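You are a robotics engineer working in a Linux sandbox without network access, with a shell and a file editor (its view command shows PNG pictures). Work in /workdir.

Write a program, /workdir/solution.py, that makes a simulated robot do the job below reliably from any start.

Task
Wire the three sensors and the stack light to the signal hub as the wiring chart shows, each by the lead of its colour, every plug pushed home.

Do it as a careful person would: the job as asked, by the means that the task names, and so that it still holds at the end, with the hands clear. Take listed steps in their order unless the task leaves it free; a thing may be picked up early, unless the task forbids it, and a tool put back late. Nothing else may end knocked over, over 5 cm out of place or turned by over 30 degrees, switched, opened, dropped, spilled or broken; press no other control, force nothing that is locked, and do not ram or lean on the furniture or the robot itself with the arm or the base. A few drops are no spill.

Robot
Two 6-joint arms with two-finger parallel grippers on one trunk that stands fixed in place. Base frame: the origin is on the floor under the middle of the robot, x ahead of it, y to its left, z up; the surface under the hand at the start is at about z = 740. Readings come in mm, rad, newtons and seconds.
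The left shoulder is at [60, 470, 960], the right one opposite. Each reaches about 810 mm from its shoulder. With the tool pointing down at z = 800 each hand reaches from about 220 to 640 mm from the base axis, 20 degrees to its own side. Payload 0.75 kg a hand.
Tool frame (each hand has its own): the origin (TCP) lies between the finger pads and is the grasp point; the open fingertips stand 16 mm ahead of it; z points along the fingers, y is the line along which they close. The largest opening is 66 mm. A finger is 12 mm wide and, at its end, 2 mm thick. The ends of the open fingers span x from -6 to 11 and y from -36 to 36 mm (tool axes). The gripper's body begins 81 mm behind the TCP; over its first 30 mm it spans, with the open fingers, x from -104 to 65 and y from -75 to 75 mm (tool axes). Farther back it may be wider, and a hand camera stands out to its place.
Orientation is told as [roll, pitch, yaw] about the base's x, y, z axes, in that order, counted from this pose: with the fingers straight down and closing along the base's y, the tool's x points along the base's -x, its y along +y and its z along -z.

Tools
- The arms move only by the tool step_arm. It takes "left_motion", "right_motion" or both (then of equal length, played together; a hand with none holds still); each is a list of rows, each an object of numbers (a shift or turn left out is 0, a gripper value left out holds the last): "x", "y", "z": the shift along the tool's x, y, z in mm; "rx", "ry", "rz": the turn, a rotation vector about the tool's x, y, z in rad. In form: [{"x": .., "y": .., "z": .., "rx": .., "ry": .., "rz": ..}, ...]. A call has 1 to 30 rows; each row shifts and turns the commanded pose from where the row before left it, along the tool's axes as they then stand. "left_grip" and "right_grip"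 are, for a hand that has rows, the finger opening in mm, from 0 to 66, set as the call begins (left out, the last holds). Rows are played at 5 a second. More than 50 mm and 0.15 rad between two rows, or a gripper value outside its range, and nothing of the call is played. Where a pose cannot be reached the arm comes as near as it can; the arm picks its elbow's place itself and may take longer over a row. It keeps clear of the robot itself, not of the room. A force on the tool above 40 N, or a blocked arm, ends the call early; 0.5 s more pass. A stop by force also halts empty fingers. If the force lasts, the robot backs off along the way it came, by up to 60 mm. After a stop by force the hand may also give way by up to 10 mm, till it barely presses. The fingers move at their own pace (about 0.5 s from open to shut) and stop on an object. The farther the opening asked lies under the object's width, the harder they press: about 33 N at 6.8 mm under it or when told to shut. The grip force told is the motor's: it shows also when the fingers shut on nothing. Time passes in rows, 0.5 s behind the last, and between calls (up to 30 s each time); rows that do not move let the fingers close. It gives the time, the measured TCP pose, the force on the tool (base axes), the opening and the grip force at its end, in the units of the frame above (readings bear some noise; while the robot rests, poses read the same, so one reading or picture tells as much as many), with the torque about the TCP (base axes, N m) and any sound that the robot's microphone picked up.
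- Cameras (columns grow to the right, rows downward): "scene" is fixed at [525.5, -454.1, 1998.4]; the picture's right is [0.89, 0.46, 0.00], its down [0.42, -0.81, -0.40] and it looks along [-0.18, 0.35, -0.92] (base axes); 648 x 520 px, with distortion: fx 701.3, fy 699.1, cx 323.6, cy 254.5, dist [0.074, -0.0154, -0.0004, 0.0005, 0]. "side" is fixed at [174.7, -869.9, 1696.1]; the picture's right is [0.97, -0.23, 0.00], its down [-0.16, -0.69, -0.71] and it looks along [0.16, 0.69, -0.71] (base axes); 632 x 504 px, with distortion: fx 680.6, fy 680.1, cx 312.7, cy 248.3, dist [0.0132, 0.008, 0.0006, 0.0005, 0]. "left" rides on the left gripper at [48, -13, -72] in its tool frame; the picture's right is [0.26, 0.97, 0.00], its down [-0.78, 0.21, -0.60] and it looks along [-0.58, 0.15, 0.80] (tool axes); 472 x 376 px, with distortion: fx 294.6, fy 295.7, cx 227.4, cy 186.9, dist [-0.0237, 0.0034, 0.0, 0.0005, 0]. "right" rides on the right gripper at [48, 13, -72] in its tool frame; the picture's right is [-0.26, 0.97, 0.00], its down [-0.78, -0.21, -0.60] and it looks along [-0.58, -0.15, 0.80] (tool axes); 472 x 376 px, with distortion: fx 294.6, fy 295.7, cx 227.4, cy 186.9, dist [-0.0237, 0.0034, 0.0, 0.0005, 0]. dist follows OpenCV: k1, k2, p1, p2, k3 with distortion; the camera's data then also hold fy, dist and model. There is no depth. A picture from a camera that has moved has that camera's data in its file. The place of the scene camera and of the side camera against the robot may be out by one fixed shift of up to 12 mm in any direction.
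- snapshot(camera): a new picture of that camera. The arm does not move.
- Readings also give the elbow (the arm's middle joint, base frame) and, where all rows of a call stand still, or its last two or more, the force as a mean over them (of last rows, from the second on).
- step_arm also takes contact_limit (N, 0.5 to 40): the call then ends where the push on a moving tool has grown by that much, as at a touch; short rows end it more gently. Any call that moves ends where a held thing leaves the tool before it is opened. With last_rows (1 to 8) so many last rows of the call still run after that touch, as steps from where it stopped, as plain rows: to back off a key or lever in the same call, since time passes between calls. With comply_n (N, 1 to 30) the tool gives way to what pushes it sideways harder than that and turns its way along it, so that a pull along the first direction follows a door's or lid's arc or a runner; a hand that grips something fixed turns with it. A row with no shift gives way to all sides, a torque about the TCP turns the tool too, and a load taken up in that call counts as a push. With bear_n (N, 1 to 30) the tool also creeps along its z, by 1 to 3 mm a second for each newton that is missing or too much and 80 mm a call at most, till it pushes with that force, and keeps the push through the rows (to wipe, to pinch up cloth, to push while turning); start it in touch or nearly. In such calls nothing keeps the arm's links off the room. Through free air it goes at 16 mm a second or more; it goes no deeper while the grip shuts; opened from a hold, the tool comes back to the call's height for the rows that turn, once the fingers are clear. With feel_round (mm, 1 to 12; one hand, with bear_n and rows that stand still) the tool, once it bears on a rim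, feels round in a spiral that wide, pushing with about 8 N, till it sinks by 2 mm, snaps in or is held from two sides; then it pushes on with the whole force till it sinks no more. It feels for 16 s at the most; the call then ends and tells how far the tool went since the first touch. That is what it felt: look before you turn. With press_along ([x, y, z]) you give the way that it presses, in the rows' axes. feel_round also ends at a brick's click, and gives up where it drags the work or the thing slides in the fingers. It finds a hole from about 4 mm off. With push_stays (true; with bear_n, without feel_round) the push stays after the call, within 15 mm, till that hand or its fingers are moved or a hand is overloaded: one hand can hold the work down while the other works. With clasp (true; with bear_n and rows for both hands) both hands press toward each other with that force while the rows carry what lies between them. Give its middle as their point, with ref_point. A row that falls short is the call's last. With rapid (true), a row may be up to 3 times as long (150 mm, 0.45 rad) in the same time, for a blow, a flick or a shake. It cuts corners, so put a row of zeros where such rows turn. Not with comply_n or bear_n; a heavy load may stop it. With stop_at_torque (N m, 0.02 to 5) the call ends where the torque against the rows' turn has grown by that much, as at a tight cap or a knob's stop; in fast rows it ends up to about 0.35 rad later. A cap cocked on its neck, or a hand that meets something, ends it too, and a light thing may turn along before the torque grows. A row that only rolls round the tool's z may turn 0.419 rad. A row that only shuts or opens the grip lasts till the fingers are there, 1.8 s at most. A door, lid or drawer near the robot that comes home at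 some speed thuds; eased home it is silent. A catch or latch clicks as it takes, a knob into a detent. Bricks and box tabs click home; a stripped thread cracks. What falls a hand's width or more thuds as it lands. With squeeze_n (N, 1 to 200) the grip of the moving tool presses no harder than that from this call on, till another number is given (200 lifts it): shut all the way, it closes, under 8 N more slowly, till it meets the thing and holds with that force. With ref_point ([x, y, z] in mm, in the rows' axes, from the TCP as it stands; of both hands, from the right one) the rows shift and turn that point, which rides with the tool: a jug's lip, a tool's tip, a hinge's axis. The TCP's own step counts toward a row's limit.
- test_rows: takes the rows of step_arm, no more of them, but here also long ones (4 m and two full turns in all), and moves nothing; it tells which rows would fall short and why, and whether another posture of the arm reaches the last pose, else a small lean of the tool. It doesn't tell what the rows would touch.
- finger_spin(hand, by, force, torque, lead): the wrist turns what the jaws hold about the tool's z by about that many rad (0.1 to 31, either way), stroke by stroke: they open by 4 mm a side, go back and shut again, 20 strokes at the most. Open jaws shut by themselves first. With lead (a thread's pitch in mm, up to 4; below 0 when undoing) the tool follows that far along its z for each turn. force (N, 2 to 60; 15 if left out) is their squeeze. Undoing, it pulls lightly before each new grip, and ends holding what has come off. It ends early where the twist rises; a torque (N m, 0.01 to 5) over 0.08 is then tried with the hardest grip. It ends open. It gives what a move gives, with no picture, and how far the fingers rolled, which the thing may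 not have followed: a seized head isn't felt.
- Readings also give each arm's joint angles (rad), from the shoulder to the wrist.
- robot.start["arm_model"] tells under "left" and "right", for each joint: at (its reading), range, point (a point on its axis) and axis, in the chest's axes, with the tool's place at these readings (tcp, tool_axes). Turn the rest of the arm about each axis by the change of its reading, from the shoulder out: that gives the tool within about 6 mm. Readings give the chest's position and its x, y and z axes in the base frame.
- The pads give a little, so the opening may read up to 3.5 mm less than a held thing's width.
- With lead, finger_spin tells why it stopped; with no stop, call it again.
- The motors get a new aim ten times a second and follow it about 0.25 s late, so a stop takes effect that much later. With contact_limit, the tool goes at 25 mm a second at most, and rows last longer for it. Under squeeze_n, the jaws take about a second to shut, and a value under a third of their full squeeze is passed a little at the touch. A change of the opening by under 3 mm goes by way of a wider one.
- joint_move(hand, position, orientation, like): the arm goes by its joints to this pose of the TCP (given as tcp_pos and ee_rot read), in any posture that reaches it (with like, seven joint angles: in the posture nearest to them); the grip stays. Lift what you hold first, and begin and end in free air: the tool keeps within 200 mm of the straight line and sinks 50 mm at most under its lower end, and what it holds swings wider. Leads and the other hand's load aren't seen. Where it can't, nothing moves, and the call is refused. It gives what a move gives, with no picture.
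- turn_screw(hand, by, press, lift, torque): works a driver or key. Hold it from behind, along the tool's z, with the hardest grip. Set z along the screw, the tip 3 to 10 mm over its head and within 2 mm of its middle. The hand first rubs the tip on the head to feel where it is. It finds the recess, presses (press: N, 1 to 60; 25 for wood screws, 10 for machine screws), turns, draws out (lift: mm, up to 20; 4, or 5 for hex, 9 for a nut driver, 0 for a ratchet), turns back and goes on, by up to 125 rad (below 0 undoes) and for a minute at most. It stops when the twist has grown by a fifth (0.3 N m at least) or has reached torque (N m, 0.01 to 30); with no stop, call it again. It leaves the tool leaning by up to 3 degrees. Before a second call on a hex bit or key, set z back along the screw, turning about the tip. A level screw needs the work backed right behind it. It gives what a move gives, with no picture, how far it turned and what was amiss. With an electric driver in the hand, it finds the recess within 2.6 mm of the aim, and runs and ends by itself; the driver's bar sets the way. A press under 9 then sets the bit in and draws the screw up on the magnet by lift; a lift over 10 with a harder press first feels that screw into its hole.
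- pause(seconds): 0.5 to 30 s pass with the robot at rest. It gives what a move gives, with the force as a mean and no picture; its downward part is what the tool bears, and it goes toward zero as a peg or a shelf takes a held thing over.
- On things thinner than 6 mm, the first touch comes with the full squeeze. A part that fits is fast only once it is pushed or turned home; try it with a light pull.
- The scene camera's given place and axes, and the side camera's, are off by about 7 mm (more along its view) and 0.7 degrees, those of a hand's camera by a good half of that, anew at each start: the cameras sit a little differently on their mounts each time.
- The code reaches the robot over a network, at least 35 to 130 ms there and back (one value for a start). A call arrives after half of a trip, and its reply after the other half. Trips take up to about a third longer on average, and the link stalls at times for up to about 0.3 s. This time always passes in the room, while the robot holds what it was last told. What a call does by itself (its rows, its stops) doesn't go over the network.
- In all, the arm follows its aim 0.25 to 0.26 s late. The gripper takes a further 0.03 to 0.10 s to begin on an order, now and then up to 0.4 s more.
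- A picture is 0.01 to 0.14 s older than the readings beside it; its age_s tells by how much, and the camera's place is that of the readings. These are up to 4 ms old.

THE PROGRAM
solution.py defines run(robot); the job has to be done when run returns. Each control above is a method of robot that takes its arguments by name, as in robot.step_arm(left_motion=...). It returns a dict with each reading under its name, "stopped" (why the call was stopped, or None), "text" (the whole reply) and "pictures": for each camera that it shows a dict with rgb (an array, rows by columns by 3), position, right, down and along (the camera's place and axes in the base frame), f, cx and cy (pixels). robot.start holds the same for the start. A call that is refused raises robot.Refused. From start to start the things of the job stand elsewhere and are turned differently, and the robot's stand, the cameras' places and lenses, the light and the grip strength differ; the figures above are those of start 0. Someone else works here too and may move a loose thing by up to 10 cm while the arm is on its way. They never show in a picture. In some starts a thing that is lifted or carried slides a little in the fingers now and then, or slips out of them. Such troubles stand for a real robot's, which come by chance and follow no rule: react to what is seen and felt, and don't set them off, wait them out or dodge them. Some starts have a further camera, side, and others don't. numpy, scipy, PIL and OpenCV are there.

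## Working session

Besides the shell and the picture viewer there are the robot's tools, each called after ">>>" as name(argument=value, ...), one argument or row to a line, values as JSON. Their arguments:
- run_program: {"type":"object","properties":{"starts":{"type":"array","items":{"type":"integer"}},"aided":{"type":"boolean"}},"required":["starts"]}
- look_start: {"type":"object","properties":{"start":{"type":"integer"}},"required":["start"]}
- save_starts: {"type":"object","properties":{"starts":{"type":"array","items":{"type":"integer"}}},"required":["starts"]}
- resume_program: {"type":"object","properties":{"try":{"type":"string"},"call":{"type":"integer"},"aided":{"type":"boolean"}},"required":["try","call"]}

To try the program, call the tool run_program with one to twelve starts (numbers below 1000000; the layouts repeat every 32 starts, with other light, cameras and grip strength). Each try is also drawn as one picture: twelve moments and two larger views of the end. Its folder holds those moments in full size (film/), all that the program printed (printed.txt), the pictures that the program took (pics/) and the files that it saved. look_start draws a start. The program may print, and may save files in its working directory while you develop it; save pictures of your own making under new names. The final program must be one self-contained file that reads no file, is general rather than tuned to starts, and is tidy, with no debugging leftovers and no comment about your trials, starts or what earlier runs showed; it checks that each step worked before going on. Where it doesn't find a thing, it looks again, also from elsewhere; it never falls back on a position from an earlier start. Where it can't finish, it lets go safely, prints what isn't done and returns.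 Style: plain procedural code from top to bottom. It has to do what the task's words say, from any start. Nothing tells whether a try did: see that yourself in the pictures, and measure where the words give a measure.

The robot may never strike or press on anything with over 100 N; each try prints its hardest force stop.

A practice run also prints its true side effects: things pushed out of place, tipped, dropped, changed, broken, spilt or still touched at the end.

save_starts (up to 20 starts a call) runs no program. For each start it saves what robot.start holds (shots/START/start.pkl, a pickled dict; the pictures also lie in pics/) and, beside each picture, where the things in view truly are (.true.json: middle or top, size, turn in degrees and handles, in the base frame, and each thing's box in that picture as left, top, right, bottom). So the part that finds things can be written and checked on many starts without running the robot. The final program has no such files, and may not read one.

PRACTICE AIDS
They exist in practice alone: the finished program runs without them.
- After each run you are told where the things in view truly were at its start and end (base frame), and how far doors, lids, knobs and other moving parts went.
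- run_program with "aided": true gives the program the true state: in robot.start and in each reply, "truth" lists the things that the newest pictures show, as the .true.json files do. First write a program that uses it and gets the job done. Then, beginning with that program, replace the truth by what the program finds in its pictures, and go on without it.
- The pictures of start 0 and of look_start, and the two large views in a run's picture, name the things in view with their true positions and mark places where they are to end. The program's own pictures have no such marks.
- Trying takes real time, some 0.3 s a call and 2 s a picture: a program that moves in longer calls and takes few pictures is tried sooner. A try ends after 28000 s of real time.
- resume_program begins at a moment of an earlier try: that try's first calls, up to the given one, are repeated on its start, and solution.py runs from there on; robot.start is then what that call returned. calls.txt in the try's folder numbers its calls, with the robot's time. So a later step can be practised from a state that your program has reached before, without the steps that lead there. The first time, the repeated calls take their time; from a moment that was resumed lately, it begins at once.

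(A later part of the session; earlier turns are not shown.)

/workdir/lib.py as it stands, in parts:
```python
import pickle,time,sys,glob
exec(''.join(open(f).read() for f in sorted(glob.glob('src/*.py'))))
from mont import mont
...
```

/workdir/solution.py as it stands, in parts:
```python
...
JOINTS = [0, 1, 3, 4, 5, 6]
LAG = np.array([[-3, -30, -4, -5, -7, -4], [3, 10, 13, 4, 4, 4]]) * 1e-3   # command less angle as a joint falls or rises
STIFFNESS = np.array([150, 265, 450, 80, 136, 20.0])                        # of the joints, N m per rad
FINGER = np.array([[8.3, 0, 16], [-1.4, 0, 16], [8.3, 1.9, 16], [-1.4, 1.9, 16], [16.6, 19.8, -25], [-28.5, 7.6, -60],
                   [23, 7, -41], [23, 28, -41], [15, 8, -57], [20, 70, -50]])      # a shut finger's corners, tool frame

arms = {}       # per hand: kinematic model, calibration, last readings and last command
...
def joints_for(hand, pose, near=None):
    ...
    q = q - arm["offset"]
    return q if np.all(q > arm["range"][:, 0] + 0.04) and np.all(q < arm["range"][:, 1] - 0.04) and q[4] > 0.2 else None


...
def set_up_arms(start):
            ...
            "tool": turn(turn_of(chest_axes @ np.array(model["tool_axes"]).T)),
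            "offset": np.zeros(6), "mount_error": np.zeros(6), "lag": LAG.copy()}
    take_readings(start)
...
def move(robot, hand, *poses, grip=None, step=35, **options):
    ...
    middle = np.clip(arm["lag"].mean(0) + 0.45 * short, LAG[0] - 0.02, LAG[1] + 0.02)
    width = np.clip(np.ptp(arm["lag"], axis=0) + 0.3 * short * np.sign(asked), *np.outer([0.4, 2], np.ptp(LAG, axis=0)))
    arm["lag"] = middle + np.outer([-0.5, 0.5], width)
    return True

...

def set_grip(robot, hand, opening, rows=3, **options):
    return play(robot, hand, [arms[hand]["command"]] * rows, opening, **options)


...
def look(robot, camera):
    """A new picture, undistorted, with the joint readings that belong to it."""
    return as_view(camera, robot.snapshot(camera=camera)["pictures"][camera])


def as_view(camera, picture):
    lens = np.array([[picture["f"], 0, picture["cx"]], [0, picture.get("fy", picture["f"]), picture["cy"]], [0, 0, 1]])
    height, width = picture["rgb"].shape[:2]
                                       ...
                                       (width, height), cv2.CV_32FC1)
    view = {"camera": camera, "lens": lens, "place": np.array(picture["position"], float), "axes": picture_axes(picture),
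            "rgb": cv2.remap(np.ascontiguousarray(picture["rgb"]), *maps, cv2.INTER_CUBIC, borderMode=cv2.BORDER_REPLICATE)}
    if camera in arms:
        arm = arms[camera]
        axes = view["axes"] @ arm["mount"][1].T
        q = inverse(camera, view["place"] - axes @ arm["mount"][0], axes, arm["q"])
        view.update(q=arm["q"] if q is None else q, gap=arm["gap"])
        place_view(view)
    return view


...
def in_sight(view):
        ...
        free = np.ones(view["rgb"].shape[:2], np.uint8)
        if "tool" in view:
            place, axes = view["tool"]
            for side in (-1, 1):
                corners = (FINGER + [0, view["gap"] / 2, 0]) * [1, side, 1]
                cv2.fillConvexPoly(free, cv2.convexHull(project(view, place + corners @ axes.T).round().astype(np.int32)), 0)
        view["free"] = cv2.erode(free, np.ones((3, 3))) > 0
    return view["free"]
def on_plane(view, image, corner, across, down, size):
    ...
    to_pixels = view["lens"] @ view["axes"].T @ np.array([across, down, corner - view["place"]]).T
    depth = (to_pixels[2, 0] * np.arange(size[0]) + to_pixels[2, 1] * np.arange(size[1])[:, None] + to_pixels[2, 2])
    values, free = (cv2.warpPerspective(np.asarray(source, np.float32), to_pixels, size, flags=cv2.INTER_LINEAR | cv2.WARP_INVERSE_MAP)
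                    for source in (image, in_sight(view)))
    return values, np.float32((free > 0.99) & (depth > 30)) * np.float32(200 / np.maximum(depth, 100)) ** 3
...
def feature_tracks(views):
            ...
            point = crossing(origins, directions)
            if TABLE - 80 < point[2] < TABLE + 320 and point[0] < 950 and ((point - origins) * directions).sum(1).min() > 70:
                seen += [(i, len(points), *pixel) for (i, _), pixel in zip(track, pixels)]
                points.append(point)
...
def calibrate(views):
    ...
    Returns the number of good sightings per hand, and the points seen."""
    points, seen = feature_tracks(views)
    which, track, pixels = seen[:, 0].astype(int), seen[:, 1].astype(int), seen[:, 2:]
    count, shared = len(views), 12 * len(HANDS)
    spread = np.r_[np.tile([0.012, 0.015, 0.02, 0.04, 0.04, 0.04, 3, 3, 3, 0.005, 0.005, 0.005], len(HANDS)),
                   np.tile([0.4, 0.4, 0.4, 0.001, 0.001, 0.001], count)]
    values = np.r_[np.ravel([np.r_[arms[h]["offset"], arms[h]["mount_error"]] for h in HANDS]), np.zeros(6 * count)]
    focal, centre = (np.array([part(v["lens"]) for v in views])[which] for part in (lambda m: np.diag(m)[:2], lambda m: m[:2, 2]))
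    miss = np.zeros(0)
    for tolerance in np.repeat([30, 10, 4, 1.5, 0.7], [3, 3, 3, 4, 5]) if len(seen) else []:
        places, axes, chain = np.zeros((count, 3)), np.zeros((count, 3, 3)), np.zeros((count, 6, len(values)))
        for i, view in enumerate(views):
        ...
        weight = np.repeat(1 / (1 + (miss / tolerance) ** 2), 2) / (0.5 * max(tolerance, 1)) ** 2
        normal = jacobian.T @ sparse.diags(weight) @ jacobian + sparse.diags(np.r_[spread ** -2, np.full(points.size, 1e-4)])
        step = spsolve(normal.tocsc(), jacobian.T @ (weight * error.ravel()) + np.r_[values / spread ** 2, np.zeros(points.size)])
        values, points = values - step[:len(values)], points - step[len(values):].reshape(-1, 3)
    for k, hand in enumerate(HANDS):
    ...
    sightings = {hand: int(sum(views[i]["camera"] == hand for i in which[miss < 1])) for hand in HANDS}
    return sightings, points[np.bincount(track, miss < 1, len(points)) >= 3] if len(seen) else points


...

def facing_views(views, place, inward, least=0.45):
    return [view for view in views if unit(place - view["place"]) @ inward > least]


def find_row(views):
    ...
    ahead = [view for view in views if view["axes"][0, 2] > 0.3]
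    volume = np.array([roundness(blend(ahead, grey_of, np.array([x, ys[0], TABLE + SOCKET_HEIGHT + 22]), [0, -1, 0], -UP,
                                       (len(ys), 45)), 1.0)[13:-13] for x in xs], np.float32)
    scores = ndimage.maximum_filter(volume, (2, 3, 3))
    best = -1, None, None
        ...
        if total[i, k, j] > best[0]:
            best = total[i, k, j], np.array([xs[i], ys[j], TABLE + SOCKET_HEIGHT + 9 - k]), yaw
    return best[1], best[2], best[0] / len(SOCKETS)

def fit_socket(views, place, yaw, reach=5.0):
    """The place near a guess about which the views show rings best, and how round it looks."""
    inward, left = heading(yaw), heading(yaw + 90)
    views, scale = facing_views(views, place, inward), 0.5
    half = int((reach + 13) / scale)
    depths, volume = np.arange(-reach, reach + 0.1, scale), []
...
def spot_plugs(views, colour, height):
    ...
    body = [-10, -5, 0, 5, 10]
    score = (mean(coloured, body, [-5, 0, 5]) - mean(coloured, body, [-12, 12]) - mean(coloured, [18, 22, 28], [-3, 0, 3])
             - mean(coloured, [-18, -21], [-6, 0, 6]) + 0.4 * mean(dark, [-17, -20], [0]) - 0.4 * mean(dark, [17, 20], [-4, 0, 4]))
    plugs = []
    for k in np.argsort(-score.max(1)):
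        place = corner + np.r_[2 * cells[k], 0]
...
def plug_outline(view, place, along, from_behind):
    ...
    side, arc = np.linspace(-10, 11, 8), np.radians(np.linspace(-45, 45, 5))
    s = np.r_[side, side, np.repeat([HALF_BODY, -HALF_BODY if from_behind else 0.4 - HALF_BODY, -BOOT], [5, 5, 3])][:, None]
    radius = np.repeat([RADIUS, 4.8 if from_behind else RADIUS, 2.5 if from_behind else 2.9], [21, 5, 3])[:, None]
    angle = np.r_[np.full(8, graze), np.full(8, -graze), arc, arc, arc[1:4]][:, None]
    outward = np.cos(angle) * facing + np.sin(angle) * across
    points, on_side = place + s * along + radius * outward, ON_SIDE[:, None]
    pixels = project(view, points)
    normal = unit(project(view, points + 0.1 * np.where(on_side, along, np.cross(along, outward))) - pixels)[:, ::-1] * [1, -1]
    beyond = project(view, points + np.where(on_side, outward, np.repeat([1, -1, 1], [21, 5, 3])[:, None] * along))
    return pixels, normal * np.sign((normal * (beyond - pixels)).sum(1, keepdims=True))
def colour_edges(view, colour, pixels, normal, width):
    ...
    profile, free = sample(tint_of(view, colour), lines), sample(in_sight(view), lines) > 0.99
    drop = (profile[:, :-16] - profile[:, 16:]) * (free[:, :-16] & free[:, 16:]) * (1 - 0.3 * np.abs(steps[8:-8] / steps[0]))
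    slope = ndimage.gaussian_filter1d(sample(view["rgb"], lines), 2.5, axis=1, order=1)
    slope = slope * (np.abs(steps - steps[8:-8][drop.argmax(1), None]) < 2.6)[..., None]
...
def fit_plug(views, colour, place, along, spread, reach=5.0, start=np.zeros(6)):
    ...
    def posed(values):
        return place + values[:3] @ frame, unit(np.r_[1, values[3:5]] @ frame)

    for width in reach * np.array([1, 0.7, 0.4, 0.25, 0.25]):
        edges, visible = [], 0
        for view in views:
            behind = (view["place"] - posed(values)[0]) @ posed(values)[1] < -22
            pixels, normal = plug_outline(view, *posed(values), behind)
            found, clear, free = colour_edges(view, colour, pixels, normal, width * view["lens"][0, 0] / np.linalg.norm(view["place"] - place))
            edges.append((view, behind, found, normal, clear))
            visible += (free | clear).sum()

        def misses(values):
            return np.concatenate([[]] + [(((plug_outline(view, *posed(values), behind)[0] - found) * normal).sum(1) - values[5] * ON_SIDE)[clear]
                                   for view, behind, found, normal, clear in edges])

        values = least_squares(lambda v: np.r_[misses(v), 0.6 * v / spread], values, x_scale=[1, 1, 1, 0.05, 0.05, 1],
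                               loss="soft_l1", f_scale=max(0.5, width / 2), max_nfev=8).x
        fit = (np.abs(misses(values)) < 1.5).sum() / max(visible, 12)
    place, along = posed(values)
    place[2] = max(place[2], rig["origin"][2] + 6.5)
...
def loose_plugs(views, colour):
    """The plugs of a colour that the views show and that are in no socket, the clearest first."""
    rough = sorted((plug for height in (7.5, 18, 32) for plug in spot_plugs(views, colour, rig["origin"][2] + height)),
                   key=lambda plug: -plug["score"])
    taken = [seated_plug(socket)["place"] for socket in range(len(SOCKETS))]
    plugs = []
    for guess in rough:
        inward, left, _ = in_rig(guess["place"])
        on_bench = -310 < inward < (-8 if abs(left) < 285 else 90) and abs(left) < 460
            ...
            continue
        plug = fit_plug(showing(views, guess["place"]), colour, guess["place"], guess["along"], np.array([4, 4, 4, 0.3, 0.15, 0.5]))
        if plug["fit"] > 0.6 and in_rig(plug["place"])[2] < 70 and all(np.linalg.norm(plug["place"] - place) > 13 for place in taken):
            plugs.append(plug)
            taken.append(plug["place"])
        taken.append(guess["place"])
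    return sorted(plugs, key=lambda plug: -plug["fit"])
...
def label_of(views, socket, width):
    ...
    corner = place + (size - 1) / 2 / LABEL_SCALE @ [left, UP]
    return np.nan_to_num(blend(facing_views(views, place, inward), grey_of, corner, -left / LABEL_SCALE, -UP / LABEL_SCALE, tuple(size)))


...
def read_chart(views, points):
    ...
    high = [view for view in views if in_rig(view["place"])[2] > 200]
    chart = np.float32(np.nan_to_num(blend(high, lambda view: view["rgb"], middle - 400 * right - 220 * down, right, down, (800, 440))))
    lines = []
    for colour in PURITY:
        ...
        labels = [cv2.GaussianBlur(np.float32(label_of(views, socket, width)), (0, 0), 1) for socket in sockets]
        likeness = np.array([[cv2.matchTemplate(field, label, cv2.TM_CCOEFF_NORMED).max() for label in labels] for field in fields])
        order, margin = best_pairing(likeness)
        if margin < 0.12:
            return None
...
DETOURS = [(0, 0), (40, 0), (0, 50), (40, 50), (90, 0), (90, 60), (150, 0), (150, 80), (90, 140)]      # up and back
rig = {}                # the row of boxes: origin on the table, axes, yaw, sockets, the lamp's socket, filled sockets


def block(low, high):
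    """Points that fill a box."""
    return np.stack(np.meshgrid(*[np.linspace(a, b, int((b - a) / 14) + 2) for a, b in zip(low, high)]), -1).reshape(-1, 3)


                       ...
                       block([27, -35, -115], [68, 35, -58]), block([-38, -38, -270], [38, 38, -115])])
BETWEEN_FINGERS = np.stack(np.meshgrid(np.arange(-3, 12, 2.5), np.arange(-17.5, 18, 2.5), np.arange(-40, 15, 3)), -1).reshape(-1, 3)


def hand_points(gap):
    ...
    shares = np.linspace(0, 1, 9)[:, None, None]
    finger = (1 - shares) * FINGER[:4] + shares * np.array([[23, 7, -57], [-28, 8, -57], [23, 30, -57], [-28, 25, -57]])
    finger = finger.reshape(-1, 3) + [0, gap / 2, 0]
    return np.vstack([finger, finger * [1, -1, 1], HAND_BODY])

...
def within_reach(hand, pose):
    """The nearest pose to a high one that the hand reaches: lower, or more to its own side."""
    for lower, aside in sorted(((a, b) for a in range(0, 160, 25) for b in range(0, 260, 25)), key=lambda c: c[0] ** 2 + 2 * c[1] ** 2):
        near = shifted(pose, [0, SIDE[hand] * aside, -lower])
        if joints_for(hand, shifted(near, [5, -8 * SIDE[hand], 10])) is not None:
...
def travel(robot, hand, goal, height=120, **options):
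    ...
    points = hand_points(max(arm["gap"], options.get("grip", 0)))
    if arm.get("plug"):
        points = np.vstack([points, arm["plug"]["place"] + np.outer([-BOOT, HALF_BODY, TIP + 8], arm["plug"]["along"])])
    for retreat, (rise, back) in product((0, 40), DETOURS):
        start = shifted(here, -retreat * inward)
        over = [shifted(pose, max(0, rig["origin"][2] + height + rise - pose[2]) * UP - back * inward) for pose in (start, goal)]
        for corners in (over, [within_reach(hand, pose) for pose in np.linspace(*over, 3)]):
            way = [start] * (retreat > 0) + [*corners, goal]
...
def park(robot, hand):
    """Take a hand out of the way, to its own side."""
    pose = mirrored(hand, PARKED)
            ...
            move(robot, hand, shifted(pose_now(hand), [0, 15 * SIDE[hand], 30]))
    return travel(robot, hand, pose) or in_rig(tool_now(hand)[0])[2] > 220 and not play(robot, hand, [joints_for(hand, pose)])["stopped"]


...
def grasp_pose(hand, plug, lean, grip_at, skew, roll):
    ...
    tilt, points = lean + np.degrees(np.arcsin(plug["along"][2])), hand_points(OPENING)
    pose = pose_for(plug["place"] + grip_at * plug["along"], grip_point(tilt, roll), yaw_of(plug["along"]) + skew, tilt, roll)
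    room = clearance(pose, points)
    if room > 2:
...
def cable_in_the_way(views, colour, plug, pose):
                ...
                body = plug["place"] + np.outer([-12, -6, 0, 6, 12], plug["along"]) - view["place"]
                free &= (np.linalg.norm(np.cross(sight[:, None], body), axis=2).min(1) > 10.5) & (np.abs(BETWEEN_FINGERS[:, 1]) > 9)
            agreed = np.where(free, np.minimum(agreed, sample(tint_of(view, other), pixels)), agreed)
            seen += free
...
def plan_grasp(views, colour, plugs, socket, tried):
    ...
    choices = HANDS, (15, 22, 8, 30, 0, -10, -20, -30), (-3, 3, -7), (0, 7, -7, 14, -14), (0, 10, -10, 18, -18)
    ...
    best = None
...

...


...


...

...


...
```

```bash
cd /workdir && cp -r src src_020 && python3 - <<'E'
import glob
files={f:open(f).read() for f in sorted(glob.glob('src/*.py'))}
def rep(a,b):
    hit=[f for f in files if a in files[f]]
    assert len(hit)==1 and files[hit[0]].count(a)==1,(a,hit)
    files[hit[0]]=files[hit[0]].replace(a,b)

# motion
rep('''LAG = np.array([[-3, -30, -4, -5, -7, -4], [3, 10, 13, 4, 4, 4]]) * 1e-3   # command less angle as a joint falls or rises
STIFFNESS = np.array([150, 265, 450, 80, 136, 20.0])                        # of the joints, N m per rad
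FINGER = np.array([[8.3, 0, 16], [-1.4, 0, 16], [8.3, 1.9, 16], [-1.4, 1.9, 16], [16.6, 19.8, -25], [-28.5, 7.6, -60],
                   [23, 7, -41], [23, 28, -41], [15, 8, -57], [20, 70, -50]])      # a shut finger's corners, tool frame
''','''# How far a joint's command runs ahead of its angle as that falls or rises (rad), and its stiffness (N m per rad).
LAG = np.array([[-3, -30, -4, -5, -7, -4], [3, 10, 13, 4, 4, 4]]) * 1e-3
STIFFNESS = np.array([150, 265, 450, 80, 136, 20.0])
# The corners of a shut finger, in the tool frame.
FINGER = np.array([[8.3, 0, 16], [-1.4, 0, 16], [8.3, 1.9, 16], [-1.4, 1.9, 16], [16.6, 19.8, -25], [-28.5, 7.6, -60],
                   [23, 7, -41], [23, 28, -41], [15, 8, -57], [20, 70, -50]])
''')
rep('''    return q if np.all(q > arm["range"][:, 0] + 0.04) and np.all(q < arm["range"][:, 1] - 0.04) and q[4] > 0.2 else None
''','''    in_range = np.all(q > arm["range"][:, 0] + 0.04) and np.all(q < arm["range"][:, 1] - 0.04)
    return q if in_range and q[4] > 0.2 else None
''')
rep('''    width = np.clip(np.ptp(arm["lag"], axis=0) + 0.3 * short * np.sign(asked), *np.outer([0.4, 2], np.ptp(LAG, axis=0)))
    arm["lag"] = middle + np.outer([-0.5, 0.5], width)
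''','''    width = np.ptp(arm["lag"], axis=0) + 0.3 * short * np.sign(asked)
    arm["lag"] = middle + np.outer([-0.5, 0.5], np.clip(width, *np.outer([0.4, 2], np.ptp(LAG, axis=0))))
''')
rep('''def set_grip(robot, hand, opening, rows=3, **options):
    return play(robot, hand, [arms[hand]["command"]] * rows, opening, **options)
''','''def set_grip(robot, hand, opening, rows=3):
    play(robot, hand, [arms[hand]["command"]] * rows, opening)
''')
rep('''    """A new picture, undistorted, with the joint readings that belong to it."""
    return as_view(camera, robot.snapshot(camera=camera)["pictures"][camera])


def as_view(camera, picture):
''','''    """A new view from a hand's camera."""
    return as_view(camera, robot.snapshot(camera=camera)["pictures"][camera])


def as_view(camera, picture):
    """A picture, undistorted, with the camera's true place and the joint readings that belong to it."""
''')
rep('''    view = {"camera": camera, "lens": lens, "place": np.array(picture["position"], float), "axes": picture_axes(picture),
            "rgb": cv2.remap(np.ascontiguousarray(picture["rgb"]), *maps, cv2.INTER_CUBIC, borderMode=cv2.BORDER_REPLICATE)}
    if camera in arms:
        arm = arms[camera]
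        axes = view["axes"] @ arm["mount"][1].T
        q = inverse(camera, view["place"] - axes @ arm["mount"][0], axes, arm["q"])
        view.update(q=arm["q"] if q is None else q, gap=arm["gap"])
        place_view(view)
    return view
''','''    rgb = cv2.remap(np.ascontiguousarray(picture["rgb"]), *maps, cv2.INTER_CUBIC, borderMode=cv2.BORDER_REPLICATE)
    arm = arms[camera]
    axes = picture_axes(picture) @ arm["mount"][1].T
    q = inverse(camera, np.array(picture["position"], float) - axes @ arm["mount"][0], axes, arm["q"])
    view = {"camera": camera, "lens": lens, "rgb": rgb, "q": arm["q"] if q is None else q, "gap": arm["gap"]}
    place_view(view)
    return view
''')
rep('''        if "tool" in view:
            place, axes = view["tool"]
            for side in (-1, 1):
                corners = (FINGER + [0, view["gap"] / 2, 0]) * [1, side, 1]
                cv2.fillConvexPoly(free, cv2.convexHull(project(view, place + corners @ axes.T).round().astype(np.int32)), 0)
''','''        place, axes = view["tool"]
        for side in (-1, 1):
            corners = place + (FINGER + [0, view["gap"] / 2, 0]) * [1, side, 1] @ axes.T
            cv2.fillConvexPoly(free, cv2.convexHull(project(view, corners).round().astype(np.int32)), 0)
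''')
rep('''    depth = (to_pixels[2, 0] * np.arange(size[0]) + to_pixels[2, 1] * np.arange(size[1])[:, None] + to_pixels[2, 2])
    values, free = (cv2.warpPerspective(np.asarray(source, np.float32), to_pixels, size, flags=cv2.INTER_LINEAR | cv2.WARP_INVERSE_MAP)
''','''    depth = to_pixels[2, 0] * np.arange(size[0]) + to_pixels[2, 1] * np.arange(size[1])[:, None] + to_pixels[2, 2]
    flags = cv2.INTER_LINEAR | cv2.WARP_INVERSE_MAP
    values, free = (cv2.warpPerspective(np.asarray(source, np.float32), to_pixels, size, flags=flags)
''')
# calibration
rep('''            if TABLE - 80 < point[2] < TABLE + 320 and point[0] < 950 and ((point - origins) * directions).sum(1).min() > 70:
''','''            distance = ((point - origins) * directions).sum(1).min()
            if TABLE - 80 < point[2] < TABLE + 320 and point[0] < 950 and distance > 70:
''')
rep('''    focal, centre = (np.array([part(v["lens"]) for v in views])[which] for part in (lambda m: np.diag(m)[:2], lambda m: m[:2, 2]))
    miss = np.zeros(0)
    for tolerance in np.repeat([30, 10, 4, 1.5, 0.7], [3, 3, 3, 4, 5]) if len(seen) else []:
''','''    lenses = np.array([view["lens"] for view in views])[which]
    focal, centre = lenses[:, [0, 1], [0, 1]], lenses[:, :2, 2]
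    for tolerance in np.repeat([30, 10, 4, 1.5, 0.7], [3, 3, 3, 4, 5]):
''')
rep('''    points, seen = feature_tracks(views)
''','''    points, seen = feature_tracks(views)
    if not len(seen):
        return dict.fromkeys(HANDS, 0), points
''')
rep('''        normal = jacobian.T @ sparse.diags(weight) @ jacobian + sparse.diags(np.r_[spread ** -2, np.full(points.size, 1e-4)])
        step = spsolve(normal.tocsc(), jacobian.T @ (weight * error.ravel()) + np.r_[values / spread ** 2, np.zeros(points.size)])
''','''        prior = sparse.diags(np.r_[spread ** -2, np.full(points.size, 1e-4)])
        gradient = jacobian.T @ (weight * error.ravel()) + np.r_[values / spread ** 2, np.zeros(points.size)]
        step = spsolve((jacobian.T @ sparse.diags(weight) @ jacobian + prior).tocsc(), gradient)
''')
rep('''    return sightings, points[np.bincount(track, miss < 1, len(points)) >= 3] if len(seen) else points
''','''    return sightings, points[np.bincount(track, miss < 1, len(points)) >= 3]
''')
# row
rep('''    volume = np.array([roundness(blend(ahead, grey_of, np.array([x, ys[0], TABLE + SOCKET_HEIGHT + 22]), [0, -1, 0], -UP,
                                       (len(ys), 45)), 1.0)[13:-13] for x in xs], np.float32)
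''','''    top = TABLE + SOCKET_HEIGHT + 22
    slices = (blend(ahead, grey_of, np.array([x, ys[0], top]), [0, -1, 0], -UP, (len(ys), 45)) for x in xs)
    volume = np.array([roundness(image, 1.0)[13:-13] for image in slices], np.float32)
''')
rep('np.array([xs[i], ys[j], TABLE + SOCKET_HEIGHT + 9 - k]), yaw','np.array([xs[i], ys[j], top - 13 - k]), yaw')
rep('''def facing_views(views, place, inward, least=0.45):
    return [view for view in views if unit(place - view["place"]) @ inward > least]
''','''def facing_views(views, place, inward):
    return [view for view in views if unit(place - view["place"]) @ inward > 0.45]
''')
rep('''def fit_socket(views, place, yaw, reach=5.0):''','''def fit_socket(views, place, yaw):''')
rep('''    views, scale = facing_views(views, place, inward), 0.5
''','''    views, reach, scale = facing_views(views, place, inward), 5.0, 0.5
''')
# plugs
rep('''    score = (mean(coloured, body, [-5, 0, 5]) - mean(coloured, body, [-12, 12]) - mean(coloured, [18, 22, 28], [-3, 0, 3])
             - mean(coloured, [-18, -21], [-6, 0, 6]) + 0.4 * mean(dark, [-17, -20], [0]) - 0.4 * mean(dark, [17, 20], [-4, 0, 4]))
''','''    score = (mean(coloured, body, [-5, 0, 5]) - mean(coloured, body, [-12, 12])
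             - mean(coloured, [18, 22, 28], [-3, 0, 3]) - mean(coloured, [-18, -21], [-6, 0, 6])
             + 0.4 * mean(dark, [-17, -20], [0]) - 0.4 * mean(dark, [17, 20], [-4, 0, 4]))
''')
rep('''    s = np.r_[side, side, np.repeat([HALF_BODY, -HALF_BODY if from_behind else 0.4 - HALF_BODY, -BOOT], [5, 5, 3])][:, None]
''','''    ends = np.repeat([HALF_BODY, -HALF_BODY if from_behind else 0.4 - HALF_BODY, -BOOT], [5, 5, 3])
''')
rep('''    points, on_side = place + s * along + radius * outward, ON_SIDE[:, None]
''','''    points, on_side = place + np.outer(np.r_[side, side, ends], along) + radius * outward, ON_SIDE[:, None]
''')
rep('''    normal = unit(project(view, points + 0.1 * np.where(on_side, along, np.cross(along, outward))) - pixels)[:, ::-1] * [1, -1]
''','''    tangent = unit(project(view, points + 0.1 * np.where(on_side, along, np.cross(along, outward))) - pixels)
    normal = tangent[:, ::-1] * [1, -1]
''')
rep('''    drop = (profile[:, :-16] - profile[:, 16:]) * (free[:, :-16] & free[:, 16:]) * (1 - 0.3 * np.abs(steps[8:-8] / steps[0]))
''','''    nearness = 1 - 0.3 * np.abs(steps[8:-8] / steps[0])
    drop = (profile[:, :-16] - profile[:, 16:]) * (free[:, :-16] & free[:, 16:]) * nearness
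''')
rep('''            found, clear, free = colour_edges(view, colour, pixels, normal, width * view["lens"][0, 0] / np.linalg.norm(view["place"] - place))
''','''            in_pixels = width * view["lens"][0, 0] / np.linalg.norm(view["place"] - place)
            found, clear, free = colour_edges(view, colour, pixels, normal, in_pixels)
''')
rep('''        def misses(values):
            return np.concatenate([[]] + [(((plug_outline(view, *posed(values), behind)[0] - found) * normal).sum(1) - values[5] * ON_SIDE)[clear]
                                   for view, behind, found, normal, clear in edges])

        values = least_squares(lambda v: np.r_[misses(v), 0.6 * v / spread], values, x_scale=[1, 1, 1, 0.05, 0.05, 1],
                               loss="soft_l1", f_scale=max(0.5, width / 2), max_nfev=8).x
        fit = (np.abs(misses(values)) < 1.5).sum() / max(visible, 12)
''','''        values = least_squares(lambda v: np.r_[misses(v), 0.6 * v / spread], values, x_scale=[1, 1, 1, 0.05, 0.05, 1],
                               loss="soft_l1", f_scale=max(0.5, width / 2), max_nfev=8).x
        fit = (np.abs(misses(values)) < 1.5).sum() / max(visible, 12)
''')
rep('''            visible += (free | clear).sum()

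''','''            visible += (free | clear).sum()
''')
rep('''        return place + values[:3] @ frame, unit(np.r_[1, values[3:5]] @ frame)

''','''        return place + values[:3] @ frame, unit(np.r_[1, values[3:5]] @ frame)

    def misses(values):
        parts = [[]]
        for view, behind, found, normal, clear in edges:
            outline = plug_outline(view, *posed(values), behind)[0]
            parts.append((((outline - found) * normal).sum(1) - values[5] * ON_SIDE)[clear])
        return np.concatenate(parts)

''')
rep('''    rough = sorted((plug for height in (7.5, 18, 32) for plug in spot_plugs(views, colour, rig["origin"][2] + height)),
                   key=lambda plug: -plug["score"])
''','''    rough = [plug for height in (7.5, 18, 32) for plug in spot_plugs(views, colour, rig["origin"][2] + height)]
''')
rep('''    for guess in rough:
''','''    for guess in sorted(rough, key=lambda plug: -plug["score"]):
''')
rep('''        plug = fit_plug(showing(views, guess["place"]), colour, guess["place"], guess["along"], np.array([4, 4, 4, 0.3, 0.15, 0.5]))
        if plug["fit"] > 0.6 and in_rig(plug["place"])[2] < 70 and all(np.linalg.norm(plug["place"] - place) > 13 for place in taken):
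''','''        plug = fit_plug(showing(views, guess["place"]), colour, guess["place"], guess["along"],
                        np.array([4, 4, 4, 0.3, 0.15, 0.5]))
        new = all(np.linalg.norm(plug["place"] - place) > 13 for place in taken)
        if new and plug["fit"] > 0.6 and in_rig(plug["place"])[2] < 70:
''')
# chart
rep('''    return np.nan_to_num(blend(facing_views(views, place, inward), grey_of, corner, -left / LABEL_SCALE, -UP / LABEL_SCALE, tuple(size)))
''','''    grid = corner, -left / LABEL_SCALE, -UP / LABEL_SCALE, tuple(size)
    return np.nan_to_num(blend(facing_views(views, place, inward), grey_of, *grid))
''')
rep('''    chart = np.float32(np.nan_to_num(blend(high, lambda view: view["rgb"], middle - 400 * right - 220 * down, right, down, (800, 440))))
''','''    grid = middle - 400 * right - 220 * down, right, down, (800, 440)
    chart = np.float32(np.nan_to_num(blend(high, lambda view: view["rgb"], *grid)))
''')
rep('''        likeness = np.array([[cv2.matchTemplate(field, label, cv2.TM_CCOEFF_NORMED).max() for label in labels] for field in fields])
''','''        likeness = np.array([[cv2.matchTemplate(field, label, cv2.TM_CCOEFF_NORMED).max() for label in labels]
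                             for field in fields])
''')
# plan
rep('''BETWEEN_FINGERS = np.stack(np.meshgrid(np.arange(-3, 12, 2.5), np.arange(-17.5, 18, 2.5), np.arange(-40, 15, 3)), -1).reshape(-1, 3)
''','''BETWEEN_FINGERS = grid_points(np.arange(-3, 12, 2.5), np.arange(-17.5, 18, 2.5), np.arange(-40, 15, 3))
''')
rep('''def block(low, high):
    """Points that fill a box."""
    return np.stack(np.meshgrid(*[np.linspace(a, b, int((b - a) / 14) + 2) for a, b in zip(low, high)]), -1).reshape(-1, 3)
''','''def grid_points(xs, ys, zs):
    return np.stack(np.meshgrid(xs, ys, zs), -1).reshape(-1, 3)


def block(low, high):
    """Points that fill a box."""
    return grid_points(*(np.linspace(a, b, int((b - a) / 14) + 2) for a, b in zip(low, high)))
''')
rep('''    finger = (1 - shares) * FINGER[:4] + shares * np.array([[23, 7, -57], [-28, 8, -57], [23, 30, -57], [-28, 25, -57]])
    finger = finger.reshape(-1, 3) + [0, gap / 2, 0]
''','''    root = np.array([[23, 7, -57], [-28, 8, -57], [23, 30, -57], [-28, 25, -57]])
    finger = ((1 - shares) * FINGER[:4] + shares * root).reshape(-1, 3) + [0, gap / 2, 0]
''')
rep('''    for lower, aside in sorted(((a, b) for a in range(0, 160, 25) for b in range(0, 260, 25)), key=lambda c: c[0] ** 2 + 2 * c[1] ** 2):
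''','''    shifts = product(range(0, 160, 25), range(0, 260, 25))
    for lower, aside in sorted(shifts, key=lambda shift: shift[0] ** 2 + 2 * shift[1] ** 2):
''')
rep('''    if arm.get("plug"):
        points = np.vstack([points, arm["plug"]["place"] + np.outer([-BOOT, HALF_BODY, TIP + 8], arm["plug"]["along"])])
''','''    held = arm["plug"]
    if held:
        points = np.vstack([points, held["place"] + np.outer([-BOOT, HALF_BODY, TIP + 8], held["along"])])
''')
rep('''"mount_error": np.zeros(6), "lag": LAG.copy()}''','''"mount_error": np.zeros(6), "lag": LAG.copy(), "plug": None}''')
rep('''        over = [shifted(pose, max(0, rig["origin"][2] + height + rise - pose[2]) * UP - back * inward) for pose in (start, goal)]
''','''        level = rig["origin"][2] + height + rise
        over = [shifted(pose, max(0, level - pose[2]) * UP - back * inward) for pose in (start, goal)]
''')
rep('''    return travel(robot, hand, pose) or in_rig(tool_now(hand)[0])[2] > 220 and not play(robot, hand, [joints_for(hand, pose)])["stopped"]
''','''    if travel(robot, hand, pose):
        return True
    return in_rig(tool_now(hand)[0])[2] > 220 and not play(robot, hand, [joints_for(hand, pose)])["stopped"]
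''')
rep('''    """Take a hand out of the way, to its own side."""''','''    """Take a hand out of the way, to its own side. Returns whether it got there."""''')
rep('''    pose = pose_for(plug["place"] + grip_at * plug["along"], grip_point(tilt, roll), yaw_of(plug["along"]) + skew, tilt, roll)
''','''    place = plug["place"] + grip_at * plug["along"]
    pose = pose_for(place, grip_point(tilt, roll), yaw_of(plug["along"]) + skew, tilt, roll)
''')
rep('''                free &= (np.linalg.norm(np.cross(sight[:, None], body), axis=2).min(1) > 10.5) & (np.abs(BETWEEN_FINGERS[:, 1]) > 9)
''','''                past_plug = np.linalg.norm(np.cross(sight[:, None], body), axis=2).min(1) > 10.5
                free &= past_plug & (np.abs(BETWEEN_FINGERS[:, 1]) > 9)
''')
rep('''    ways = [(abs(lean - 15) / 4 + abs(grip_at + 3) / 2 + abs(skew) / 3 + abs(roll) / 2 + 4 * rank + 6 * (hand != hand_for(socket)),
             hand, plug, lean, grip_at, skew, roll)
            for rank, plug in enumerate(sorted(plugs, key=lambda plug: abs(in_rig(plug["place"])[1])))
            for hand, lean, grip_at, skew, roll in product(*choices) if not (skew and roll)]
    best = None
''','''    ways, best = [], None
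    for rank, plug in enumerate(sorted(plugs, key=lambda plug: abs(in_rig(plug["place"])[1]))):
        for hand, lean, grip_at, skew, roll in product(*choices):
            if not (skew and roll):
                cost = abs(lean - 15) / 4 + abs(grip_at + 3) / 2 + abs(skew) / 3 + abs(roll) / 2
                ways.append((cost + 4 * rank + 6 * (hand != hand_for(socket)), hand, plug, lean, grip_at, skew, roll))
''')
rep('''rig = {}                # the row of boxes: origin on the table, axes, yaw, sockets, the lamp's socket, filled sockets
''','''rig = {}                # the row of boxes: its origin on the table, axes, yaw, sockets, and what is plugged in where
''')
# survey
rep('''HIGH_VIEWS = [[270, 0, 1020, 0, 0, 0], [270, 150, 1020, 0, 0, 0], [270, 300, 1020, 0, 0, 0], [300, 300, 940, -20, 15, 0],
              [300, 180, 940, 15, 25, 0], [300, 50, 940, -10, 30, 0], [310, -40, 920, 10, 5, 0], [310, 80, 890, 0, 20, 25],
              [310, 200, 890, 0, 10, -25], [310, 260, 890, -30, 30, 0], [310, 300, 990, -70, 10, 0],
              [330, 100, 990, -130, 0, 0], [330, 100, 990, 60, 0, 0]]       # for the left hand; mirrored for the right
''','''# Poses from which the left hand looks at the bench; the right hand's are their mirror images.
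HIGH_VIEWS = [[270, 0, 1020, 0, 0, 0], [270, 150, 1020, 0, 0, 0], [270, 300, 1020, 0, 0, 0],
              [300, 300, 940, -20, 15, 0], [300, 180, 940, 15, 25, 0], [300, 50, 940, -10, 30, 0],
              [310, -40, 920, 10, 5, 0], [310, 80, 890, 0, 20, 25], [310, 200, 890, 0, 10, -25],
              [310, 260, 890, -30, 30, 0], [310, 300, 990, -70, 10, 0], [330, 100, 990, -130, 0, 0],
              [330, 100, 990, 60, 0, 0]]
''')
rep('''    rig.update(sockets=sockets, origin=sockets.mean(0) - SOCKET_HEIGHT * UP, axes=np.array([inward, left, UP]).T, yaw=yaw_of(inward))
''','''    rig.update(sockets=sockets, origin=sockets.mean(0) - SOCKET_HEIGHT * UP, axes=np.array([inward, left, UP]).T,
               yaw=yaw_of(inward))
''')
rep('''                poses = [np.r_[rig["sockets"][k] - (back + more) * inward + up * UP, rig["yaw"], tilt, -SIDE[hand] * roll]
                         for more, roll in ((0, 0), (0, 15), (25, 25))]
''','''                level = rig["sockets"][k] + up * UP
                poses = [np.r_[level - (back + more) * inward, rig["yaw"], tilt, -SIDE[hand] * roll]
                         for more, roll in ((0, 0), (0, 15), (25, 25))]
''')
# job
rep('''NEAR = [(-230, 300), (-230, 180), (-230, 60), (-130, 60), (-130, 180), (-130, 300)]     # where the left hand looks from,
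FAR = [(-130, 420), (-230, 420), (-310, 330), (-310, 130), (-230, -40), (-130, -40)]    # inward and left of the rig
RESTS = [110, 275, 200, 150, 150, 200, 270, 110]        # per socket, how far from the middle a lead's free end is laid
OTHER_RESTS = [(-25, 160, 90), (-5, 250, 80), (-40, 120, 60), (0, 200, -70)]    # inward, from the middle, and drag outward
''','''# Where the left hand looks for plugs from: inward and to the left of the row's middle.
NEAR = [(-230, 300), (-230, 180), (-230, 60), (-130, 60), (-130, 180), (-130, 300)]
FAR = [(-130, 420), (-230, 420), (-310, 330), (-310, 130), (-230, -40), (-130, -40)]
# For each socket, how far from the middle its lead's free end is laid; then other places, for a lead that lies badly:
# how far inward, how far from the middle, and how far it is dragged outward.
RESTS = [110, 275, 200, 150, 150, 200, 270, 110]
OTHER_RESTS = [(-25, 160, 90), (-5, 250, 80), (-40, 120, 60), (0, 200, -70)]
# Where one push after another is aimed: to the left of a socket's middle and over it.
AIMS = [(0, 0.4), (0, 0.4), (0, 1.6), (1.3, 0.4), (-1.3, 0.4), (0, -0.9), (0, 2.8), (0, 0.4)]
''')
rep('''AIMS = [(0, 0.4), (0, 0.4), (0, 1.6), (1.3, 0.4), (-1.3, 0.4), (0, -0.9), (0, 2.8), (0, 0.4)]      # left of a socket and over it
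''','''FIRM = 23                       # the push, in N, that seats a plug
''')
rep('''    plug = max((fit_plug([view], colour, *taken, np.array([4, 1, 0.5, 0.03, 0.4, 2]), 4, np.array([slid, 0, 0, 0, pitch, 0]))
                for slid, pitch in ((0, 0), (0, -0.3), (0, 0.3), (5, 0), (-5, 0))), key=lambda plug: plug["fit"])
''','''    spread = np.array([4, 1, 0.5, 0.03, 0.4, 2])
    plug = max((fit_plug([view], colour, *taken, spread, 4, np.array([slid, 0, 0, 0, pitch, 0]))
                for slid, pitch in ((0, 0), (0, -0.3), (0, 0.3), (5, 0), (-5, 0))), key=lambda plug: plug["fit"])
''')
rep('''        pose = pose_for(seen["place"], planned, pose[3] + wrap(yaw_of(seen["along"]) - yaw_of(plug["along"])), *pose[4:])
        plug = seen
''','''        yaw = pose[3] + wrap(yaw_of(seen["along"]) - yaw_of(plug["along"]))
        plug, pose = seen, pose_for(seen["place"], planned, yaw, *pose[4:])
''')
rep('''        if not (wary and lies_under_cable(view, colour, {"place": place + axes @ held["place"], "along": axes @ held["along"]})):
''','''        lifted = {"place": place + axes @ held["place"], "along": axes @ held["along"]}
        if not (wary and lies_under_cable(view, colour, lifted)):
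''')
rep('''        if easy(hand, pose) and travel(robot, hand, pose, 0 if arm["stopped"] else 120, step=18, contact_limit=SNAG) is not None:
''','''        height = 0 if arm["stopped"] else 120
        if easy(hand, pose) and travel(robot, hand, pose, height, step=18, contact_limit=SNAG) is not None:
''')
rep('''    """The pose from which a held lead hangs over a spot, or None. The hand leans away from its shoulder to reach high."""''',
    '''    """The pose from which a held lead hangs over a spot, or None. To reach high, the hand leans outward."""''')
rep('''        pose = np.r_[spot + (HANGS_BEHIND - tilt / 2) * heading(yaw) + (height + tilt - lower) * UP, yaw, 15 + tilt, roll]
''','''        place = spot + (HANGS_BEHIND - tilt / 2) * heading(yaw) + (height + tilt - lower) * UP
        pose = np.r_[place, yaw, 15 + tilt, roll]
''')
rep('''    inward, aside, drag = OTHER_RESTS[rig["relaid"].count(socket) % len(OTHER_RESTS)] if anew else (0, RESTS[socket], 0)
    rig["relaid"] += [socket] * anew
''','''    inward, aside, drag = 0, RESTS[socket], 0
    if anew:
        inward, aside, drag = OTHER_RESTS[rig["relaid"].count(socket) % len(OTHER_RESTS)]
        rig["relaid"].append(socket)
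''')
rep('''    """Drive the held plug along a socket's axis, by (depth, force) steps. Yields the depth reached and whether it clicked."""''',
    '''    """Drive the held plug along a socket's axis by (depth, force) steps. Yields each depth and if it clicked."""''')
rep('''    steps, clicked = [(2.5, 0), (6.5, 1), (11, 3), (PIN, 9), (PIN, 14), (PIN, 18), (PIN, 22), (PIN, 26), (PIN, 28)], False
''','''    steps, clicked = [(2.5, 0), (6.5, 1), (11, 3)] + [(PIN, force) for force in (9, 14, 18, 22, 26, 28)], False
''')
rep('''        hand = plan["hand"]
        list(along_socket(robot, hand, shifted(pose_now(hand), -PIN * rig["axes"][:, 0]), [(PIN, 8), (PIN + 1, 15), (PIN + 2, 20)]))
''','''        hand, inward = plan["hand"], rig["axes"][:, 0]
        steps = [(PIN, 8), (PIN + 1, 13), (PIN + 1, 17), (PIN + 2, 20)]
        for _ in along_socket(robot, hand, shifted(pose_now(hand), -PIN * inward), steps):
            if -arms[hand]["force"] @ inward > FIRM:
                break
''')
rep('''    """Look at all the plugs that were put in, and forget those that are gone. Returns the sockets whose plugs stand out."""''',
    '''    """Look at the plugs that were put in and forget those that are gone. Returns the sockets where one stands out."""''')
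rep('''    """Plug the devices in, the inner ones first, and then the hub, the top leads first. Returns what is still to do."""''',
    '''    """Plug in the devices, the inner ones first, then the hub, the top leads first. Returns what is still to do."""''')
rep('''    steps = [(colour, wiring[colour][0]) for colour in colours] + [(colour, wiring[colour][1]) for colour in colours[::-1]]
''','''    steps = [(colour, wiring[colour][0]) for colour in colours]
    steps += [(colour, wiring[colour][1]) for colour in reversed(colours)]
''')
for i,(f,s) in enumerate(files.items()):
    open(f,'w').write(('\n\n' if i else '')+s.strip('\n')+'\n')
E
cat src/[0-8]*.py > solution.py; python3 tidy.py 120 v; cat t_lib.py; ls t*.py
```

```text
2 long lines; 0 triple blanks 1368 lines
712 121     """For each colour of lead, the sockets whose labels stand at the two ends of its line. None if that is not clear."""
787 121     """How far points on a hand at this pose stay from the rig and the base plate, and the hand's body from the table."""
from lib import *
R=None
def use(run):
    global R
    A,G=pickle.load(open(f'runs/{run}/state.pkl','rb'));arms.update(A);rig.update(G)
    R=pickle.load(open(f'runs/{run}/rec.pkl','rb'));return R
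def view_at(i):
    o=R[i][2];c=R[i][1]['camera']
    j=i
    while R[j][0]!='step_arm':j-=1
    take_readings(R[j][2])
    p=dict(o['pictures'][c]);p['rgb']=cv2.imdecode(p['rgb'],1)
    return as_view(c,p)
def snaps(a,b): return [i for i in range(a,b+1) if R[i][0]=='snapshot']
def draw(v,pl,k=5,half=70,c0=None):
    c=project(v,pl['place']).astype(int) if c0 is None else c0
    im=cv2.resize(cv2.getRectSubPix(v['rgb'],(2*half,2*half),(float(c[0])-.5,float(c[1])-.5)),None,fx=k,fy=k,interpolation=cv2.INTER_CUBIC)[...,::-1].copy()
    behind=(v["place"]-pl['place'])@pl['along']<-22
    px,n=plug_outline(v,pl['place'],pl['along'],behind)
    for p in list(px)+[project(v,pl['place']+TIP*pl['along'])]:
        cv2.circle(im,tuple(((p-c+half+.5)*k).astype(int)),2,(255,0,255),-1)
    return im
def show(idx,cols=4,out='v/a.png'):
    mont([view_at(i)['rgb'][...,::-1] for i in idx],cols,out,cell=(472,376),labels=[str(i) for i in idx])
t1.py
t10.py
t11.py
t12.py
t13.py
t14.py
t15.py
t16.py
t17.py
t2.py
t3.py
t4.py
t5.py
t6.py
t7.py
t8.py
t9.py
t_cal.py
t_fing.py
t_free.py
t_ih.py
t_ih2.py
t_ins.py
t_lay.py
t_lib.py
t_off.py
t_pl.py
t_pl2.py
t_pu.py
t_re.py
t_re2.py
t_show.py
t_tr.py
t_w.py
tidy.py
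```

```bash
cd /workdir && python3 - <<'E'
for f,a,b in (('src/45_chart.py','For each colour of lead, the sockets whose labels stand at the two ends of its line. None if that is not clear.','For each colour of lead, the sockets whose labels stand at the ends of its line. None if that is not clear.'),
 ('src/50_plan.py',"How far points on a hand at this pose stay from the rig and the base plate, and the hand's body from the table.","How far points on a hand at this pose stay from the rig and the base plate, and its body from the table.")):
    s=open(f).read();assert a in s;open(f,'w').write(s.replace(a,b))
E
cat src/[0-8]*.py > solution.py; python3 tidy.py 120 v
cat > t_same.py <<'E'
import sys,pickle,cv2,numpy as np
exec(open('solution.py').read())
def press_home(robot, socket):
    colour = rig["filled"].pop(socket)
    plan = plan_for_seated(socket)
    if plan and close_on(robot, colour, plan):
        hand = plan["hand"]
        list(along_socket(robot, hand, shifted(pose_now(hand), -PIN * rig["axes"][:, 0]), [(PIN, 8), (PIN + 1, 15), (PIN + 2, 20)]))
        relax(robot, hand)
        let_go(robot, hand)
    rig["filled"][socket] = colour
R=pickle.load(open(f'runs/{sys.argv[1]}/rec.pkl','rb'))
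class Rb:
    start=R[0][2];i=0;worst=0
    def __getattr__(s,n):
        def f(**k):
            s.i+=1;e=R[s.i];assert e[0]==n and set(k)==set(e[1]),(s.i,n,e[0])
            for key in k:
                if key.endswith('motion'):
                    assert len(k[key])==len(e[1][key]),s.i
                    s.worst=max(s.worst,max(abs(a[c]-b[c]) for a,b in zip(k[key],e[1][key]) for c in a))
                else: assert k[key]==e[1][key]
            o=dict(e[2])
            if 'pictures' in o: o['pictures']={c:{**p,'rgb':cv2.imdecode(p['rgb'],1)} for c,p in o['pictures'].items()}
            return o
        return f
r=Rb();run(r);print(r.i,len(R)-1,r.worst)
E
(timeout 560 python3 t_same.py 020_start2145 > v/s1.txt 2>&1 &) ; timeout 560 python3 t_same.py 020_start2122; sleep 20; cat v/s1.txt
```

```text
0 long lines; 0 triple blanks 1368 lines
All four leads are wired as the chart shows, and all eight plugs are home.
770 770 0
All four leads are wired as the chart shows, and all eight plugs are home.
933 933 0
```

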